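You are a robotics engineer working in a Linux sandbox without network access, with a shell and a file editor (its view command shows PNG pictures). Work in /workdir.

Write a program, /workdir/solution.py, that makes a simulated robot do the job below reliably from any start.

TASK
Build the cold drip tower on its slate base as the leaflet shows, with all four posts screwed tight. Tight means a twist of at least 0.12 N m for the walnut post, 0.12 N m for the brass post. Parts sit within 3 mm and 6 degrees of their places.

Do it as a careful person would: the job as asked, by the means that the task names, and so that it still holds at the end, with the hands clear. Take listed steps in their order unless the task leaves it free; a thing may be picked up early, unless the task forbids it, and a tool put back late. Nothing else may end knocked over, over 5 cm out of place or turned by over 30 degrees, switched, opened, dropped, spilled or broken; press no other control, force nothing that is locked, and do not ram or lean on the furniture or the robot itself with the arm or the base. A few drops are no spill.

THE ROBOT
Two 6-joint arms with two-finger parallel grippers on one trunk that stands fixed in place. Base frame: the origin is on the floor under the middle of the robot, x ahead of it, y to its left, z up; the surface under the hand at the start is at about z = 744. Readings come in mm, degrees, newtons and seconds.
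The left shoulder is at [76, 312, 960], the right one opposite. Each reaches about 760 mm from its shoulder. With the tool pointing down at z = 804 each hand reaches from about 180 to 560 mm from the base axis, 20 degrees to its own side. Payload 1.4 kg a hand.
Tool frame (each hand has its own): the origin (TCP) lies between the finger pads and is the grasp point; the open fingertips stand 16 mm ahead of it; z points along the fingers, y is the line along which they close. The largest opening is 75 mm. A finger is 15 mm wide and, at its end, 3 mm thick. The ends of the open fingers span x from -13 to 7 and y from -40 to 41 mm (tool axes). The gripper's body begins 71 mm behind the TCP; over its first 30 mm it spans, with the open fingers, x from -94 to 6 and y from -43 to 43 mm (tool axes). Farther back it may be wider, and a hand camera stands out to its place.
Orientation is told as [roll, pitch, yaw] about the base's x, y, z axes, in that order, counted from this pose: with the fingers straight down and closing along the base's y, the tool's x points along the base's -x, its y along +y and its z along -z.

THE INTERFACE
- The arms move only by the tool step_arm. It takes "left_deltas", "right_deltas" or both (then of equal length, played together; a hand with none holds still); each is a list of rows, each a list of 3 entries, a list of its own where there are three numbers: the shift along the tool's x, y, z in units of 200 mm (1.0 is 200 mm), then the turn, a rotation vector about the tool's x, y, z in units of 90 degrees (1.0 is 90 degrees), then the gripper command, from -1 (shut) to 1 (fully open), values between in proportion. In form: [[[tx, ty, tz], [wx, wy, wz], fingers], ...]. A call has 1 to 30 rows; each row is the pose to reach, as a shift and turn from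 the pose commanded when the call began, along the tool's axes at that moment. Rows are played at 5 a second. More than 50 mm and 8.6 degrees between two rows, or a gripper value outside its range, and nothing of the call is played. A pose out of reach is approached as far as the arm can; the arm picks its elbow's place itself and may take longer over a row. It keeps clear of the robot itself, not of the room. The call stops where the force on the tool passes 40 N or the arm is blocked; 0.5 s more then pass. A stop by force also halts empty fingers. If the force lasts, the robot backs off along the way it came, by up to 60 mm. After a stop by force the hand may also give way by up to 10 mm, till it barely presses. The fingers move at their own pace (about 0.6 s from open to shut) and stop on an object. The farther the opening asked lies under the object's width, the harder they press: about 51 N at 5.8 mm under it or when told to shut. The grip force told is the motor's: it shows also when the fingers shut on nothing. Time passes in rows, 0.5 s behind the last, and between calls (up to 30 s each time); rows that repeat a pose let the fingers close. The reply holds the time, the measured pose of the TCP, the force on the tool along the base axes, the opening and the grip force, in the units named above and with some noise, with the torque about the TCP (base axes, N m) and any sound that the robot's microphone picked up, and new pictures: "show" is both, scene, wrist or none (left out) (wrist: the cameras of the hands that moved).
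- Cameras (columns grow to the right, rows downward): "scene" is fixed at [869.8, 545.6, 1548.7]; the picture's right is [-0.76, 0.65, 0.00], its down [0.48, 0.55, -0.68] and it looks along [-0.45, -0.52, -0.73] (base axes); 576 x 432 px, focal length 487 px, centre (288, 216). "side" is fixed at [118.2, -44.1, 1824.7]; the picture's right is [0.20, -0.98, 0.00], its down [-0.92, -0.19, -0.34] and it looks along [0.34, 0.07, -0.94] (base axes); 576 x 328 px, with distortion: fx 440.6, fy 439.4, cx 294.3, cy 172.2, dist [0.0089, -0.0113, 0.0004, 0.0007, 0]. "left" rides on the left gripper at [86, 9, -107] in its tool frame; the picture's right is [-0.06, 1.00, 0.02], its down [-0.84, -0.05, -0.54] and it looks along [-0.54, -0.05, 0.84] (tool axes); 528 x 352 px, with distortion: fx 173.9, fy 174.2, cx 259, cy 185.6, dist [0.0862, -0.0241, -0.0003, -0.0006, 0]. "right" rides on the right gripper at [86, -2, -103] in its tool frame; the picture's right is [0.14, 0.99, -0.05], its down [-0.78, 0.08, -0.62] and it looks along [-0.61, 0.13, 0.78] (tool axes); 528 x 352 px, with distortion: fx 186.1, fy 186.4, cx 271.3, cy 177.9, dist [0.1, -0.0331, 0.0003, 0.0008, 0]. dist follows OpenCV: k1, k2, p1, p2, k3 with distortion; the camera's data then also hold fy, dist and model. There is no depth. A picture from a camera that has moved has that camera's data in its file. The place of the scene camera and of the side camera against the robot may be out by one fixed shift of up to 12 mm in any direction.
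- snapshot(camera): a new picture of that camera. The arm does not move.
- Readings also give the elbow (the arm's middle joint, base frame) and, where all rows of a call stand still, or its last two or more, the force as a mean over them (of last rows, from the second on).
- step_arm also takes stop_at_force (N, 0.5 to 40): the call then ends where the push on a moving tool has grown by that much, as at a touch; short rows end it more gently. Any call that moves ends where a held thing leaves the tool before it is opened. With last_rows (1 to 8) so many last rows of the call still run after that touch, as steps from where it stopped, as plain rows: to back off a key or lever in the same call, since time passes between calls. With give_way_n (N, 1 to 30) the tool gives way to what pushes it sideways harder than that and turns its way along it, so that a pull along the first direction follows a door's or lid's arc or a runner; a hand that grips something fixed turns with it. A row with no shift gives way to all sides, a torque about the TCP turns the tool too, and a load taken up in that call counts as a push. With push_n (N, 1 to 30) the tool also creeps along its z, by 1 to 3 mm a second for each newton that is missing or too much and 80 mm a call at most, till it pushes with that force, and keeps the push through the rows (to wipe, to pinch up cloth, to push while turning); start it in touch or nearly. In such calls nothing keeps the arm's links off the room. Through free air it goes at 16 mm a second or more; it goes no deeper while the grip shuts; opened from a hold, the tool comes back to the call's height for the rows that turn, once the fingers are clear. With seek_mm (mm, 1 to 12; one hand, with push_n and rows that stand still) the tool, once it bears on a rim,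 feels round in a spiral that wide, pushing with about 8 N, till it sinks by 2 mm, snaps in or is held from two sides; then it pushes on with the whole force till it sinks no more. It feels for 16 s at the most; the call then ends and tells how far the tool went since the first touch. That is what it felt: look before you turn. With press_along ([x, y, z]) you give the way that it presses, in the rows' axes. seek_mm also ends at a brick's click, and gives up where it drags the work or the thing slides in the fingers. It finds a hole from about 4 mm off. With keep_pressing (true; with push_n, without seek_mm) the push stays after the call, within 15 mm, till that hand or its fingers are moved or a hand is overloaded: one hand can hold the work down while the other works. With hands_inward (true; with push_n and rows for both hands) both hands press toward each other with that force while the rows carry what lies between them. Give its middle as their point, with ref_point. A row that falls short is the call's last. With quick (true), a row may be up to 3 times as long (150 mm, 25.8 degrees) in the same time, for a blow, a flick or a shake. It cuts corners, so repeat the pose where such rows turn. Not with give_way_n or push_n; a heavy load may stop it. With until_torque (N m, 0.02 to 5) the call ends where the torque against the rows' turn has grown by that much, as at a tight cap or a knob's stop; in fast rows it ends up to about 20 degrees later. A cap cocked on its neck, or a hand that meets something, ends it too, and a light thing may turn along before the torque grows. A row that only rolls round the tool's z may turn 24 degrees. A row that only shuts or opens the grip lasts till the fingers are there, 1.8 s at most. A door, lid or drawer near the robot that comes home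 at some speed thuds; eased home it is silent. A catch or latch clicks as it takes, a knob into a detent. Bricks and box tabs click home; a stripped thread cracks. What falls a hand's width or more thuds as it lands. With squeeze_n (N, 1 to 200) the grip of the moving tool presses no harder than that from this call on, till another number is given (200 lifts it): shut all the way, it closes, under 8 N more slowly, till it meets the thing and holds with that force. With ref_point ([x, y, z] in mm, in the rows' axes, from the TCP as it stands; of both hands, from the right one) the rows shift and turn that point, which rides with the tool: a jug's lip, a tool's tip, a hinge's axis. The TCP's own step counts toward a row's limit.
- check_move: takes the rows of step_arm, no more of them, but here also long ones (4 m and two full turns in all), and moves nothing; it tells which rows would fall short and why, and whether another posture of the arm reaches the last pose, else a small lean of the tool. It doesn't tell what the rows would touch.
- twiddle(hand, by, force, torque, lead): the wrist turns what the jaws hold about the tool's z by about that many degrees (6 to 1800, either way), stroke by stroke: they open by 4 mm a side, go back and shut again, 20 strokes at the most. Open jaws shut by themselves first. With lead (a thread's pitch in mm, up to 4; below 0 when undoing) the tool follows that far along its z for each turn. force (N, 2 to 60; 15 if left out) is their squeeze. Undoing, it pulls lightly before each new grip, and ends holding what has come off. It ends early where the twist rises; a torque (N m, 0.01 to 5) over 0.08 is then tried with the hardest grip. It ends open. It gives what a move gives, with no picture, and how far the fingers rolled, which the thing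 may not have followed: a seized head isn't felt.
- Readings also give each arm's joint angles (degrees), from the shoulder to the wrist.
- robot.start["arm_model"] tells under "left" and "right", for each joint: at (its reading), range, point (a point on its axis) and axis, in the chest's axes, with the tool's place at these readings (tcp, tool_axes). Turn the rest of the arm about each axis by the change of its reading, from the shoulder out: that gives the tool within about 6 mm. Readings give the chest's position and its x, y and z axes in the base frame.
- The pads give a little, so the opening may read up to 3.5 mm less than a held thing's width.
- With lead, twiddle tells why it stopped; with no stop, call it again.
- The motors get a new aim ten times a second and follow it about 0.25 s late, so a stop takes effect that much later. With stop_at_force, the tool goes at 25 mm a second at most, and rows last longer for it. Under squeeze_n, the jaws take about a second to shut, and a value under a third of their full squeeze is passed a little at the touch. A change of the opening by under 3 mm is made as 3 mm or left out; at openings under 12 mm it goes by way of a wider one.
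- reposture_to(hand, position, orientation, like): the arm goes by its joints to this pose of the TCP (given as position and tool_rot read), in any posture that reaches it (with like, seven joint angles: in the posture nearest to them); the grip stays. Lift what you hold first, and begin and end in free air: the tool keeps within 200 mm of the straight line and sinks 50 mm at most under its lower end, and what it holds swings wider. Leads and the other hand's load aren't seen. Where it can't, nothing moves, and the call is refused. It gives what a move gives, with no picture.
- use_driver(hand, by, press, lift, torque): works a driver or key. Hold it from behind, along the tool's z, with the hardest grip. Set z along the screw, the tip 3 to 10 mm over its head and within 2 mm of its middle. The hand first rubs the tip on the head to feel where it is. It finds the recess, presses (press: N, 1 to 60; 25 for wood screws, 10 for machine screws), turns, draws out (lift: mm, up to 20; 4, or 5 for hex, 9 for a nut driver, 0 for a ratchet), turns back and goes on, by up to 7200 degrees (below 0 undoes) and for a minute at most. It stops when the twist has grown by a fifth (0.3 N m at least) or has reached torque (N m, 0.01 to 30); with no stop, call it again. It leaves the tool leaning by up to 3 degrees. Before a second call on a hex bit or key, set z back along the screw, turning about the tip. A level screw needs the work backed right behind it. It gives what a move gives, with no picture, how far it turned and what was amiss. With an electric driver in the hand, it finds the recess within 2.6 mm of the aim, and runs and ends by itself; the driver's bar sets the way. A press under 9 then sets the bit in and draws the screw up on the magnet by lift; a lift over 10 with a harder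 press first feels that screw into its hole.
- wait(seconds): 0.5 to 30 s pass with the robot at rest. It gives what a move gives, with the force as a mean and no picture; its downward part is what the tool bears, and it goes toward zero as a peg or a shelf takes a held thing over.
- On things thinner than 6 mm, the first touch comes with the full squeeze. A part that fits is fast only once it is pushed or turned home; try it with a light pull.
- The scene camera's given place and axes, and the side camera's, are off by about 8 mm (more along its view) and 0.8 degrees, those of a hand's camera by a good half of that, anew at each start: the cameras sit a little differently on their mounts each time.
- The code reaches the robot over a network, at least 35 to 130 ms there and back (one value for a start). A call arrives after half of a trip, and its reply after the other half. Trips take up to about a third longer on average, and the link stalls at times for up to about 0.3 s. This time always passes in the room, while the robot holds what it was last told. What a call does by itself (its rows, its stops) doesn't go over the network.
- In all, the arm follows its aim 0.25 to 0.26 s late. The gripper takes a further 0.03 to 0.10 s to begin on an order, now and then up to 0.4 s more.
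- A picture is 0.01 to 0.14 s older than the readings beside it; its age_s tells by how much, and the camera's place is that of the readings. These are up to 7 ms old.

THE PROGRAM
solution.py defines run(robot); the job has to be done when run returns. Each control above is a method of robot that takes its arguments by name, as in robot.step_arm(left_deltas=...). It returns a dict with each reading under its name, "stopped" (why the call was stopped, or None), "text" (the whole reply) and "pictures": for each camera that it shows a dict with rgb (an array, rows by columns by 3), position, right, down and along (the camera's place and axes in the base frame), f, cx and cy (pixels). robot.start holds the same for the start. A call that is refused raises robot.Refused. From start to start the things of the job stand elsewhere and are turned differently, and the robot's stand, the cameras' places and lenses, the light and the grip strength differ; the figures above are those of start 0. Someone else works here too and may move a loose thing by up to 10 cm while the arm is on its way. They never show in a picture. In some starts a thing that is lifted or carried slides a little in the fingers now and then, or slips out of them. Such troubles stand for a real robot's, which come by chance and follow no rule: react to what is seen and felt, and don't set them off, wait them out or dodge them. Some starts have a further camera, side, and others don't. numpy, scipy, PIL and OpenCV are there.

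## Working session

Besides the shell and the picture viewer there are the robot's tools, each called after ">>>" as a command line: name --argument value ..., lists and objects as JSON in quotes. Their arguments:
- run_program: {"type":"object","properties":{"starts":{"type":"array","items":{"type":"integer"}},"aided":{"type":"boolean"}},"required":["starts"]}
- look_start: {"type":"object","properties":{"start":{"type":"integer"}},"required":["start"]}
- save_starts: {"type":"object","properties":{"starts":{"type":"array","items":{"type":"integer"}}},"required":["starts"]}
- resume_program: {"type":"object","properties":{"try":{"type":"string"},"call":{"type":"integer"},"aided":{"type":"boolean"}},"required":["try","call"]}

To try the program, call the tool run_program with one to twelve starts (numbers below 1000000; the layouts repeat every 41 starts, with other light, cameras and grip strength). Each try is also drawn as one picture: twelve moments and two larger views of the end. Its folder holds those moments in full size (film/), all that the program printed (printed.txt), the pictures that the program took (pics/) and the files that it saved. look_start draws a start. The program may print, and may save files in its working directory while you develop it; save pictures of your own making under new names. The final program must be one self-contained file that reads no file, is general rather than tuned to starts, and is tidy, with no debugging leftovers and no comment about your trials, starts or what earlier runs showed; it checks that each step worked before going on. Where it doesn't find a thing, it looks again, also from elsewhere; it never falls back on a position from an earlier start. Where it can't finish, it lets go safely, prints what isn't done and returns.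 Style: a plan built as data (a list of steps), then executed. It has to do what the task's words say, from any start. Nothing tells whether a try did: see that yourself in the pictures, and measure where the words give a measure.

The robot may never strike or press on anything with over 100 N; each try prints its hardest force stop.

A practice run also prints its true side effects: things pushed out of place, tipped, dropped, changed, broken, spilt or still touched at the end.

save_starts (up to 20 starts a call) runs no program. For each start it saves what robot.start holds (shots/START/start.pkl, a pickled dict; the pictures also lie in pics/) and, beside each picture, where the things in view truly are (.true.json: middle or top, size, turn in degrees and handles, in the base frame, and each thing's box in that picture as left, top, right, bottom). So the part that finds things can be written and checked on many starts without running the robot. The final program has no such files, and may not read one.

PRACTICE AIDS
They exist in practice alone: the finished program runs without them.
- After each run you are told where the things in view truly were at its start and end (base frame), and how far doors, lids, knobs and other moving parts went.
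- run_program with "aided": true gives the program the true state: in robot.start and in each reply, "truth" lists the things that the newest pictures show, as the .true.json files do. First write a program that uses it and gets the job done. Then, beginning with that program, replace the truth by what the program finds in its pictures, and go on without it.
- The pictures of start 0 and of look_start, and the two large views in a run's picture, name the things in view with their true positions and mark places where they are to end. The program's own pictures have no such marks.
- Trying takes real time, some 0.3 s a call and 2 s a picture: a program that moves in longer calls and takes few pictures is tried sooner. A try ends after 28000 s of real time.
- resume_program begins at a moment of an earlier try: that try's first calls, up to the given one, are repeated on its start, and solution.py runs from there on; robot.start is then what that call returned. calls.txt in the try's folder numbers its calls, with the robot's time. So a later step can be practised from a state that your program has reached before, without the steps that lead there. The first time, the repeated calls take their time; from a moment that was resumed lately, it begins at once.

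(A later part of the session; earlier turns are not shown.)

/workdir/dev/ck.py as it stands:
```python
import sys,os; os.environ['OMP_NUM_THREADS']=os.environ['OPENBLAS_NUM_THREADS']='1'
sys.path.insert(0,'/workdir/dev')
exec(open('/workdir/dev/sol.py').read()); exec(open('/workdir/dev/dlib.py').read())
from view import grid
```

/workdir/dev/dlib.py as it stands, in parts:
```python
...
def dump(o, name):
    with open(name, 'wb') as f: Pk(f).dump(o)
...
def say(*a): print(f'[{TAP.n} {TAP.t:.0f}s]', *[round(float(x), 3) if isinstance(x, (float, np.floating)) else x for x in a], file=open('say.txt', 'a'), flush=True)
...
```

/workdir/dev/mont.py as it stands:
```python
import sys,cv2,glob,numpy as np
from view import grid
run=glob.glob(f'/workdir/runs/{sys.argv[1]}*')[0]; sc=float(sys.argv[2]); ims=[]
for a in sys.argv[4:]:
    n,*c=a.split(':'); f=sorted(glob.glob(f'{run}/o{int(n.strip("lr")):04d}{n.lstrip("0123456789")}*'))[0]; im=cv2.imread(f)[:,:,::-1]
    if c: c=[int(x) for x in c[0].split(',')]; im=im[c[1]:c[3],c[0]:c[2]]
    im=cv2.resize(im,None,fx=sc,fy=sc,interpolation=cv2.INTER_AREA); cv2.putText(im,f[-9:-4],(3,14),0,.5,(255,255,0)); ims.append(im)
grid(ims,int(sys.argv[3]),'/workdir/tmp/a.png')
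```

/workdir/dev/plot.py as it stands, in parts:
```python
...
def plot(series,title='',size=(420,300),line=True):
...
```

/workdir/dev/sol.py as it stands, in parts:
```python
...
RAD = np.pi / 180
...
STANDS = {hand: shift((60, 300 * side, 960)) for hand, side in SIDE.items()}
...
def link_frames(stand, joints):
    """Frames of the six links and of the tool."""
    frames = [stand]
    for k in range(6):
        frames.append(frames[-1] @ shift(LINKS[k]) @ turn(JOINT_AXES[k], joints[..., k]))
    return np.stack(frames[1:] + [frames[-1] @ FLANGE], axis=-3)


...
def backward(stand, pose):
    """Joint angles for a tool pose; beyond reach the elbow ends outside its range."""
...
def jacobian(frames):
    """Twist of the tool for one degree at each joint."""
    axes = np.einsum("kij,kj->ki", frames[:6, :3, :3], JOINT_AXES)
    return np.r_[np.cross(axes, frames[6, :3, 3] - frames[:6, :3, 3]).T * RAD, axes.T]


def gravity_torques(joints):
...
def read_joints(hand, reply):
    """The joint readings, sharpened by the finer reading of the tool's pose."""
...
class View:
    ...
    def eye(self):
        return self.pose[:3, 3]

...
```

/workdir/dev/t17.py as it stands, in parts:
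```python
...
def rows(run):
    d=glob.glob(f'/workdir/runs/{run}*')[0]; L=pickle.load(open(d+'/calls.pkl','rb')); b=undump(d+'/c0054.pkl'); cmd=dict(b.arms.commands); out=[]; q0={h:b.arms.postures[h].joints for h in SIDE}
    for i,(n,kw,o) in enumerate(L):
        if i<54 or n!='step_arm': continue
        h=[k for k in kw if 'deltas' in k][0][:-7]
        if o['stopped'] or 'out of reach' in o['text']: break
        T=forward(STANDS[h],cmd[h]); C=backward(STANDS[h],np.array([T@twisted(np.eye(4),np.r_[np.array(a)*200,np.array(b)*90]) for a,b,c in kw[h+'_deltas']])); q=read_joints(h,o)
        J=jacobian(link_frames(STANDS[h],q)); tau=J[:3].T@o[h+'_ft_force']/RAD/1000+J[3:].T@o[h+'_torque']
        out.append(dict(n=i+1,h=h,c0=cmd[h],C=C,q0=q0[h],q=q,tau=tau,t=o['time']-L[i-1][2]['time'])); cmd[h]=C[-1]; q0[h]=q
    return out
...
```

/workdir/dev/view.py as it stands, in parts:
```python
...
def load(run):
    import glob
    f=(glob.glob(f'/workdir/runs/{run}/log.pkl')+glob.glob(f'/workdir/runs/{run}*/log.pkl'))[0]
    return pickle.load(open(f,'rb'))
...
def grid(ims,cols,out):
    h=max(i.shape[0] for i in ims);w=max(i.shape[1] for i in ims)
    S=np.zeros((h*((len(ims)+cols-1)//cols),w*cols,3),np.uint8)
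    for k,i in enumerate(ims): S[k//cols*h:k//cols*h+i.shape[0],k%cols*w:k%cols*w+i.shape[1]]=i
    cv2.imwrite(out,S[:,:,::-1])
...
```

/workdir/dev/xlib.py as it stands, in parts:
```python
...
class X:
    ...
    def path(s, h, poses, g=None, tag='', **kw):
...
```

```bash
cd /workdir && sed -i "s/,t=o\['time'\]-L\[i-1\]\[2\]\['time'\]//" dev/t17.py && python3 dev/t17.py 016_start81 016_start69 | sed 's/  */ /g'; python3 dev/mont.py 016_start81 0.66 3 885l:500,400,1300,1056 885r:300,400,1100,1056 933r:300,400,1100,1056 421l:500,400,1300,1056 443r:500,400,1300,1056 945l:500,400,1300,1056
```

```text
016_start81 left 510 K Nm/deg [ 1.69 -0.5 1.79 -1.26 -0.05 0.19] g [ 0. 0.01 0.03 0.99 -0.42 -0.33] res [0.45 1.16 1.1 1.19 0.16 0.2 ]
 j 0 132 drag,drag/load,droop/load [0.329, 0.0, 0.0] res 0.16 load 0.0 0.0
 j 1 161 drag,drag/load,droop/load [0.6, 0.062, 0.006] res 0.49 load 3.4 14.0
 j 2 186 drag,drag/load,droop/load [-0.417, 0.293, 0.01] res 0.53 load 4.2 6.4
 j 3 180 drag,drag/load,droop/load [0.857, 0.34, -0.344] res 0.52 load -0.1 1.4
 j 4 162 drag,drag/load,droop/load [0.827, 0.823, 0.55] res 0.32 load -0.5 0.5
 j 5 179 drag,drag/load,droop/load [1.196, -0.004, 0.052] res 0.46 load -0.0 0.0
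016_start81 right 145 K Nm/deg [ 0.93 -0.12 1.56 -0.15 0.03 0.17] g [ 0. 0.03 -0.05 0.09 -0.25 16.05] res [0.49 0.8 1. 1.22 0.2 0.14]
 j 0 61 drag,drag/load,droop/load [0.428, 0.0, 0.0] res 0.09 load 0.0 0.0
 j 1 62 drag,drag/load,droop/load [0.096, 0.144, -0.028] res 0.29 load 6.0 12.9
 j 2 67 drag,drag/load,droop/load [0.161, 0.133, -0.041] res 0.44 load 3.9 6.5
 j 3 75 drag,drag/load,droop/load [0.683, 0.166, -0.08] res 0.32 load 0.0 1.5
 j 4 47 drag,drag/load,droop/load [0.81, 0.65, -0.38] res 0.12 load -0.5 0.4
 j 5 56 drag,drag/load,droop/load [0.966, 0.002, -0.003] res 0.16 load -0.0 0.0
016_start69 left 192 K Nm/deg [ 0.03 -0.04 1.43 -0.18 0.03 0.14] g [ 0. 0.03 -0.13 -0.06 0.1 -5.57] res [0.43 0.72 0.93 0.92 0.15 0.11]
 j 0 22 drag,drag/load,droop/load [0.271, 0.0, 0.0] res 0.13 load 0.0 0.0
 j 1 27 drag,drag/load,droop/load [0.276, 0.118, -0.008] res 0.19 load 4.6 13.0
 j 2 31 drag,drag/load,droop/load [0.169, 0.156, -0.088] res 0.41 load 4.3 6.2
 j 3 35 drag,drag/load,droop/load [0.514, 0.608, 0.067] res 0.28 load -0.2 1.3
 j 4 20 drag,drag/load,droop/load [0.854, 0.532, -0.431] res 0.12 load -0.3 0.4
 j 5 23 drag,drag/load,droop/load [0.722, -0.001, -0.011] res 0.19 load -0.0 0.0
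016_start69 right 171 K Nm/deg [ 0.32 -0.02 1.72 -0.28 0.03 0.14] g [ 0. 0.01 -0.07 -0.04 0.09 6.55] res [0.38 0.59 0.67 0.81 0.13 0.12]
 j 0 27 drag,drag/load,droop/load [0.313, 0.0, 0.0] res 0.13 load 0.0 0.0
 j 1 27 drag,drag/load,droop/load [0.446, 0.117, -0.029] res 0.23 load 2.9 13.1
 j 2 35 drag,drag/load,droop/load [-0.07, 0.184, -0.023] res 0.34 load 3.5 6.0
 j 3 31 drag,drag/load,droop/load [0.836, 0.174, -0.433] res 0.25 load -0.2 1.1
 j 4 25 drag,drag/load,droop/load [0.88, 0.573, -0.355] res 0.14 load -0.5 0.2
 j 5 31 drag,drag/load,droop/load [0.785, -0.001, 0.004] res 0.21 load -0.0 0.0
```

View /workdir/tmp/a.png

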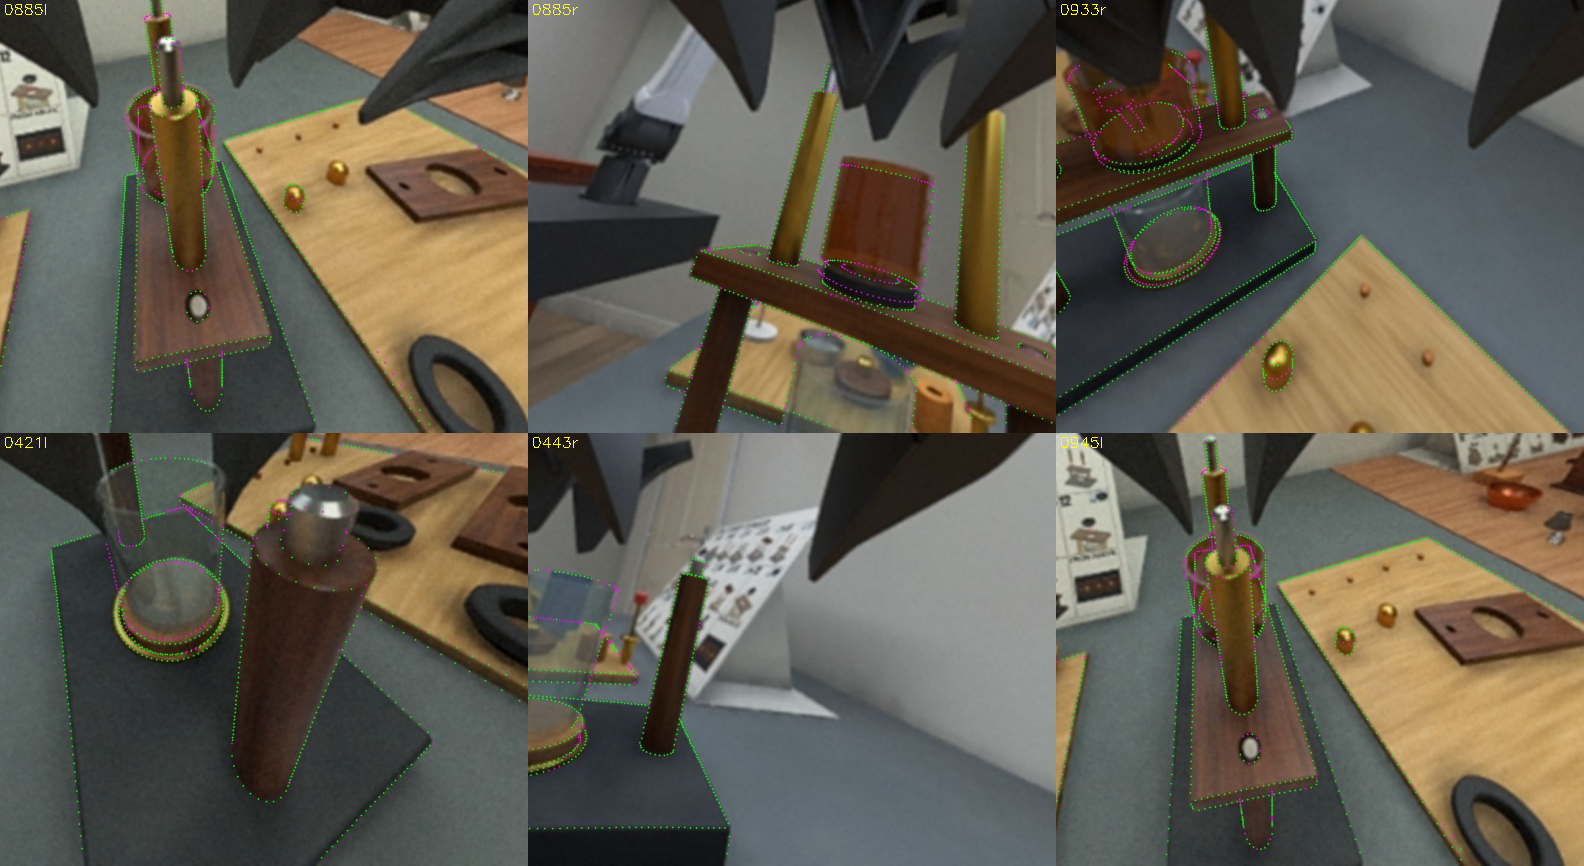

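```bash
cd /workdir && cat > dev/t18.py <<'E'
from t17 import *
import matplotlib
E
python3 -c "import matplotlib" 2>&1; cat dev/plot.py; cat > dev/t18.py <<'E'
from t17 import *
import re
A=[];Lw=[]
for run in ['016_start81','016_start69','016_start52']:
    txt=open(f'/workdir/runs/{run}/say.txt').read(); st={int(x) for x in re.findall(r'\[(\d+) \d+s\]  settle',txt)}; lo={int(x) for x in re.findall(r'\[(\d+) \d+s\]  lower',txt)}
    R=rows(run); A+=[dict(x,run=run) for x in R if x['n'] in st and len(x['C'])==13]; Lw+=[x for x in R if x['n'] in lo and run[-2:]=='52']
pickle.dump(A,open('/workdir/tmp/settles.pkl','wb'))
print(len(A))
E=np.array([x['q']-x['C'][-1] for x in A]); E0=np.array([x['q0']-x['C'][-1] for x in A]); G=np.array([gravity_torques(x['q']) for x in A])
key=[(x['run'][-2:],x['h'][0],int(round(gravity_torques(x['q'])[1]))) for x in A]
for k in sorted(set(key)):
    m=np.array([a==k for a in key])
    if m.sum()>5: print(k,m.sum(),'mean',E[m].mean(0),'sd',E[m].std(0),'slope',np.array([np.polyfit(E0[m][:,j],E[m][:,j],1)[0] for j in range(1,4)]))
M=np.array([x['q']-x['C'][-1] for x in Lw if 330<x['n']<440]); q=np.mean([x['q'] for x in Lw if 330<x['n']<440],0); M0=np.array([x['q']-x['C'][-1] for x in A if 330<x['n']<440 and x['run'][-2:]=='52'])
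J=jacobian(link_frames(STANDS['left'],q)); print(len(M),M.mean(0)-M0.mean(0),J[2]/RAD,(J[2]/RAD/1000)/(M.mean(0)-M0.mean(0)))
E
python3 dev/t18.py | sed 's/  */ /g'
```

```text
Traceback (most recent call last):
  File "<string>", line 1, in <module>
    import matplotlib
ModuleNotFoundError: No module named 'matplotlib'
import numpy as np,cv2
COL=[(220,0,0),(0,140,0),(0,0,220),(200,120,0),(160,0,160),(0,150,150),(0,0,0)]
def plot(series,title='',size=(420,300),line=True):
    im=np.full((size[1],size[0],3),255,np.uint8)
    X=np.concatenate([np.ravel(s[0]) for s in series]);Y=np.concatenate([np.ravel(s[1]) for s in series])
    x0,x1,y0,y1=np.nanmin(X),np.nanmax(X),np.nanmin(Y),np.nanmax(Y)
    f=lambda x,y:(int(40+(x-x0)/(x1-x0+1e-9)*(size[0]-50)),int(size[1]-20-(y-y0)/(y1-y0+1e-9)*(size[1]-40)))
    for lo,hi,ax in((x0,x1,0),(y0,y1,1)):
        st=10**np.floor(np.log10((hi-lo+1e-9)/3)); st*=[1,2,5][int((hi-lo)/st>8)+int((hi-lo)/st>16)]
        for v in np.arange(np.ceil(lo/st),np.floor(hi/st)+1)*st:
            a,b=(f(v,y0),f(v,y1)) if ax==0 else (f(x0,v),f(x1,v))
            cv2.line(im,a,b,(220,220,220)); cv2.putText(im,f'{v:g}',(a[0]-8,size[1]-5) if ax==0 else (2,a[1]+4),0,0.35,(0,0,0))
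    for k,(x,y) in enumerate(series):
        P=[f(a,b) for a,b in zip(x,y) if np.isfinite(a+b)]
        for p in P: cv2.circle(im,p,2,COL[k%7],-1)
        if line: cv2.polylines(im,[np.array(P)],False,COL[k%7])
    cv2.putText(im,title,(45,12),0,0.45,(0,0,0))
    return im
410
('52', 'l', 7) 18 mean [0.09 0.31 0.44 0.33 0.15 0.1 ] sd [0.12 0.21 0.26 0.2 0.09 0.13] slope [ 0.02 -0. -0.04]
('52', 'l', 8) 7 mean [0.09 0.3 0.38 0.39 0.12 0.12] sd [0.09 0.12 0.07 0.15 0.08 0.1 ] slope [0.09 0.01 0.01]
('52', 'l', 11) 29 mean [ 0.08 0.7 0.46 0.17 -0.2 0.04] sd [0.07 0.22 0.25 0.19 0.15 0.12] slope [0.14 0.02 0.06]
('52', 'l', 12) 61 mean [0.12 0.41 0.27 0.17 0.15 0.15] sd [0.06 0.41 0.32 0.43 0.25 0.14] slope [0.35 0.02 0.05]
('52', 'l', 13) 22 mean [ 0.08 0.79 0.28 0.37 -0.07 0.06] sd [0.08 0.27 0.36 0.29 0.15 0.1 ] slope [ 0.45 -0.01 0.07]
('69', 'l', 8) 7 mean [0.14 0.19 0.28 0.19 0.31 0.07] sd [0.06 0.11 0.11 0.19 0.23 0.06] slope [-0.04 -0.06 0.08]
('69', 'l', 10) 13 mean [ 0.03 0.26 0.44 0.14 0.12 -0. ] sd [0.07 0.1 0.16 0.17 0.09 0.08] slope [-0.04 -0.14 0.09]
('69', 'l', 11) 13 mean [ 0.03 0.36 0.74 -0.18 0.22 -0.07] sd [0.06 0.18 0.27 0.2 0.16 0.06] slope [ 0.16 -0.19 0.04]
('69', 'l', 12) 25 mean [0.03 0.57 0.51 0.11 0.15 0.03] sd [0.06 0.21 0.29 0.23 0.1 0.08] slope [0.38 0.04 0.1 ]
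('69', 'l', 13) 36 mean [ 0.05 0.26 0.65 -0.07 0.03 0.03] sd [0.05 0.36 0.35 0.25 0.13 0.07] slope [ 0.38 -0. 0.07]
('69', 'r', 10) 51 mean [-0. 0.46 0.2 -0.03 0.13 0.07] sd [0.06 0.16 0.19 0.17 0.09 0.09] slope [0.09 0. 0.04]
('69', 'r', 11) 11 mean [-0. 0.31 0.29 -0.01 0.1 0.04] sd [0.05 0.18 0.16 0.12 0.13 0.06] slope [0. 0.02 0.01]
('69', 'r', 12) 13 mean [-0.02 0.13 0.13 -0.04 -0.12 -0.02] sd [0.04 0.16 0.31 0.2 0.08 0.07] slope [0. 0.14 0.13]
('81', 'l', 9) 8 mean [-0.02 -0.34 -0.21 1.2 1.21 0.34] sd [0.06 0.71 0.35 0.77 1.14 0.4 ] slope [-0.07 0.05 0.09]
('81', 'l', 10) 10 mean [ 0.04 0.64 -0.27 0.64 -0. 0.03] sd [0.04 0.29 0.18 0.3 0.26 0.11] slope [0.1 0.04 0.03]
('81', 'l', 11) 8 mean [0.08 0.65 0.13 0.46 0.03 0.08] sd [0.09 0.17 0.18 0.16 0.09 0.12] slope [ 0.06 -0.05 0.04]
('81', 'l', 12) 9 mean [0.02 0.47 0.15 0.12 0.08 0.01] sd [0.04 0.36 0.24 0.1 0.07 0.1 ] slope [ 0.15 0.04 -0.02]
('81', 'l', 14) 7 mean [ 0.26 -0.45 -0.03 -0.41 -0.1 0.08] sd [0.1 0.34 0.32 0.36 0.11 0.11] slope [ 0.01 -0.05 -0.08]
('81', 'r', 9) 6 mean [ 0.01 0.38 0.19 0.46 -0.03 0.04] sd [0.05 0.12 0.14 0.37 0.12 0.06] slope [-0.02 -0.08 0.26]
('81', 'r', 10) 11 mean [-0.01 0.47 0.2 0.23 -0.04 -0.03] sd [0.07 0.09 0.21 0.13 0.06 0.03] slope [0.04 0.04 0.05]
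('81', 'r', 11) 6 mean [ 0.04 0.61 0.37 0.37 -0.02 -0.03] sd [0.03 0.27 0.29 0.21 0.09 0.07] slope [ 0.12 -0.19 -0.12]
('81', 'r', 12) 6 mean [ 0.01 0.7 0.28 0.29 0.16 -0.02] sd [0.07 0.21 0.17 0.11 0.09 0.04] slope [ 0.21 -0.03 -0.02]
12 [ 0.06 -0.88 -0.46 0.07 0.02 0.03] [ -0. -362.23 -285.14 -85.29 -16.65 -0.73] [-0. 0.41 0.62 -1.19 -0.78 -0.03]
```

```bash
cd /workdir && ls runs | tr '\n' ' '; head -40 dev/e2.py | cut -c1-170; head -32 dev/e3.py | cut -c1-170
```

```text
004_start82 005_start1 005_start14 005_start4 006_start1 007_start1 008_start1 009_start82 010_start41 010_start43 010_start47 010_start49 010_start52 010_start56 010_start58 010_start69 010_start72 010_start74 010_start76 010_start81 011_start43 011_start47 011_start81 012_start81 013_start81 014_start81 015_start81 016_start43 016_start52 016_start69 016_start81 off def run(robot):
    x = X(robot)
    h='left'
    x.go(h,(400,200,950),tool_R(-15,15))
    a0=ik(h,*x.cmd[h])
    def jgo(d,tag,n=1):
        x.path(h,[fk(h,a0+d)]*n,tag=tag)
    for d in list(np.arange(0,5,.5))+list(np.arange(5,-5,-.5))+list(np.arange(-5,0.1,.5)):
        jgo(d*np.array([1,1,-1,1,1,1]),'sweep')
    for k in range(3):
        x.rec('wait',robot.wait(seconds=2))
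    for amp in (4,):
      for k in range(3):
        jgo(np.array([1,1,-1,1,1,1])*4*(-1)**k,'jump')
        jgo(0,'back')
        x.path(h,[fk(h,a0+np.array([.5,1.3,-1.3,1.5,1,1])*1.5*(1-i/12)*(-1)**i) for i in range(13)],tag='dither')
    rng=np.random.default_rng(1)
    T={t['name']:t for t in robot.start['truth']}
    for h in SIDE:
        o='right' if h=='left' else 'left'
        x.go(o,(270,450*SIDE[o],1000),tool_R(30*SIDE[o],0))
        n=0
        while n<24:
            p=np.array([rng.uniform(300,600),SIDE[h]*rng.uniform(-100,300),rng.uniform(920,1080)])
            az=np.degrees(np.arctan2(p[1]-300*SIDE[h],p[0]-60))
            R=tool_R(az,rng.uniform(-5,35),rng.uniform(-15,15))@Rz(rng.uniform(-70,70))
            if ik(h,p,R) is None: continue
            a=ik(h,*x.cmd[h]); b=ik(h,p,R); m=int(np.abs(a-b).max()/3.2)+2
            ps=[fk(h,a+(b-a)*k/m) for k in range(1,m+1)]
            if min(q[0][2] for q in ps)<915: continue
            x.go(h,p,R,hold=1); x.snap(h,'cal'); n+=1
    x.save()
def run(robot):
    x = X(robot)
    h='left'
    x.go(h,(480,200,950),tool_R(-15,25))
    a0=ik(h,*x.cmd[h])
    def jgo(d,tag,n=1):
        x.path(h,[fk(h,a0+d)]*n,tag=tag)
    db=np.array([.5,1.3,-1.3,1.1,.9,.9]); sg=np.sign(db)
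    jgo(-3*sg,'pre');jgo(-db-sg,'pre')
    for d in np.linspace(-1,1,7): jgo(db*d-sg,'sweep')
    for d in np.arange(-1,1.01,.07): jgo(db+sg*d,'sweep')
    for d in np.linspace(1,-1,13): jgo(db*d+sg,'sweep')
    for d in np.arange(1,-1.01,-.07): jgo(-db+sg*d,'sweep')
    for d in list(np.linspace(-1,.5,6))+list(np.linspace(.5,-.5,5))+list(np.linspace(-.5,.5,5)): jgo(db*d-sg,'sweep')
    for k in range(4):
        jgo(sg*2.2*(-1)**k,'step')
        for i in range(3): jgo(sg*2.2*(-1)**k,'hold')
    rng=np.random.default_rng(0)
    for k in range(12):
        d=rng.uniform(-1,1,6)
        x.path(h,[fk(h,a0+d+db*1.6*(1-i/16)*(-1)**(i//2)) for i in range(17)],tag='dither')
    x.go(h,(348,120,860),tool_R(-30,0),g=-1)
    x.go(h,(420,60,800),tool_R(-30,0))
    for z in range(790,715,-6):
        x.go(h,(420,60,z),tag='press'); x.show(h)
    x.go(h,(420,60,820))
    x.go(h,(440,0,820),tool_R(-35,10)); x.go(h,(440,0,768)); x.show(h)
    for xx in range(430,350,-10):
        x.go(h,(xx,0,768),tag='push'); x.show(h)
    x.go(h,(450,0,850))
    x.save()
```

```bash
cd /workdir && cat dev/view.py | head -12; cat > /tmp/q.py <<'E'
import sys; sys.path.insert(0,'/workdir/dev')
from off import *
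for r in ['004_start82','005_start1','005_start14','005_start4']:
    L=load(r); print(r,{t:sum(x['tag']==t for x in L) for t in {x['tag'] for x in L}})
ims=[]
for r in ['005_start1']:
    L=[x for x in load(r) if x['tag']=='sweep']
    C=[];Q=[]
    for x in L:
        T=np.eye(4);T[:3,3],T[:3,:3]=x['cmd']['left']; C.append(backward(STANDS['left'],T)); Q.append(read_joints('left',x['o']))
    C=np.array(C);Q=np.array(Q); m=C.mean(0)
    for j in range(6): ims.append(plot([(C[:,j]-m[j],Q[:,j]-m[j])],f'j{j}',size=(400,280)))
grid(ims,3,'/workdir/tmp/a.png')
E
python3 /tmp/q.py
```

```text
import sys,pickle,numpy as np,cv2
def load(run):
    import glob
    f=(glob.glob(f'/workdir/runs/{run}/log.pkl')+glob.glob(f'/workdir/runs/{run}*/log.pkl'))[0]
    return pickle.load(open(f,'rb'))
def pics(log):
    return [dict(p,cam=c,st=e['st'],tag=e['tag'],truth=e['o'].get('truth'),cmd=e['cmd']) for e in log for c,p in (e['o'].get('pictures') or {}).items()]
def grid(ims,cols,out):
    h=max(i.shape[0] for i in ims);w=max(i.shape[1] for i in ims)
    S=np.zeros((h*((len(ims)+cols-1)//cols),w*cols,3),np.uint8)
    for k,i in enumerate(ims): S[k//cols*h:k//cols*h+i.shape[0],k%cols*w:k%cols*w+i.shape[1]]=i
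    cv2.imwrite(out,S[:,:,::-1])
004_start82 {'': 47, 'start': 1}
005_start1 {'': 51, 'wait': 3, 'back': 3, 'cal': 48, 'dither': 3, 'jump': 3, 'start': 1, 'sweep': 41}
005_start14 {'': 51, 'wait': 3, 'back': 3, 'cal': 48, 'dither': 3, 'jump': 3, 'start': 1, 'sweep': 41}
005_start4 {'': 51, 'wait': 3, 'back': 3, 'cal': 48, 'dither': 3, 'jump': 3, 'start': 1, 'sweep': 41}
```

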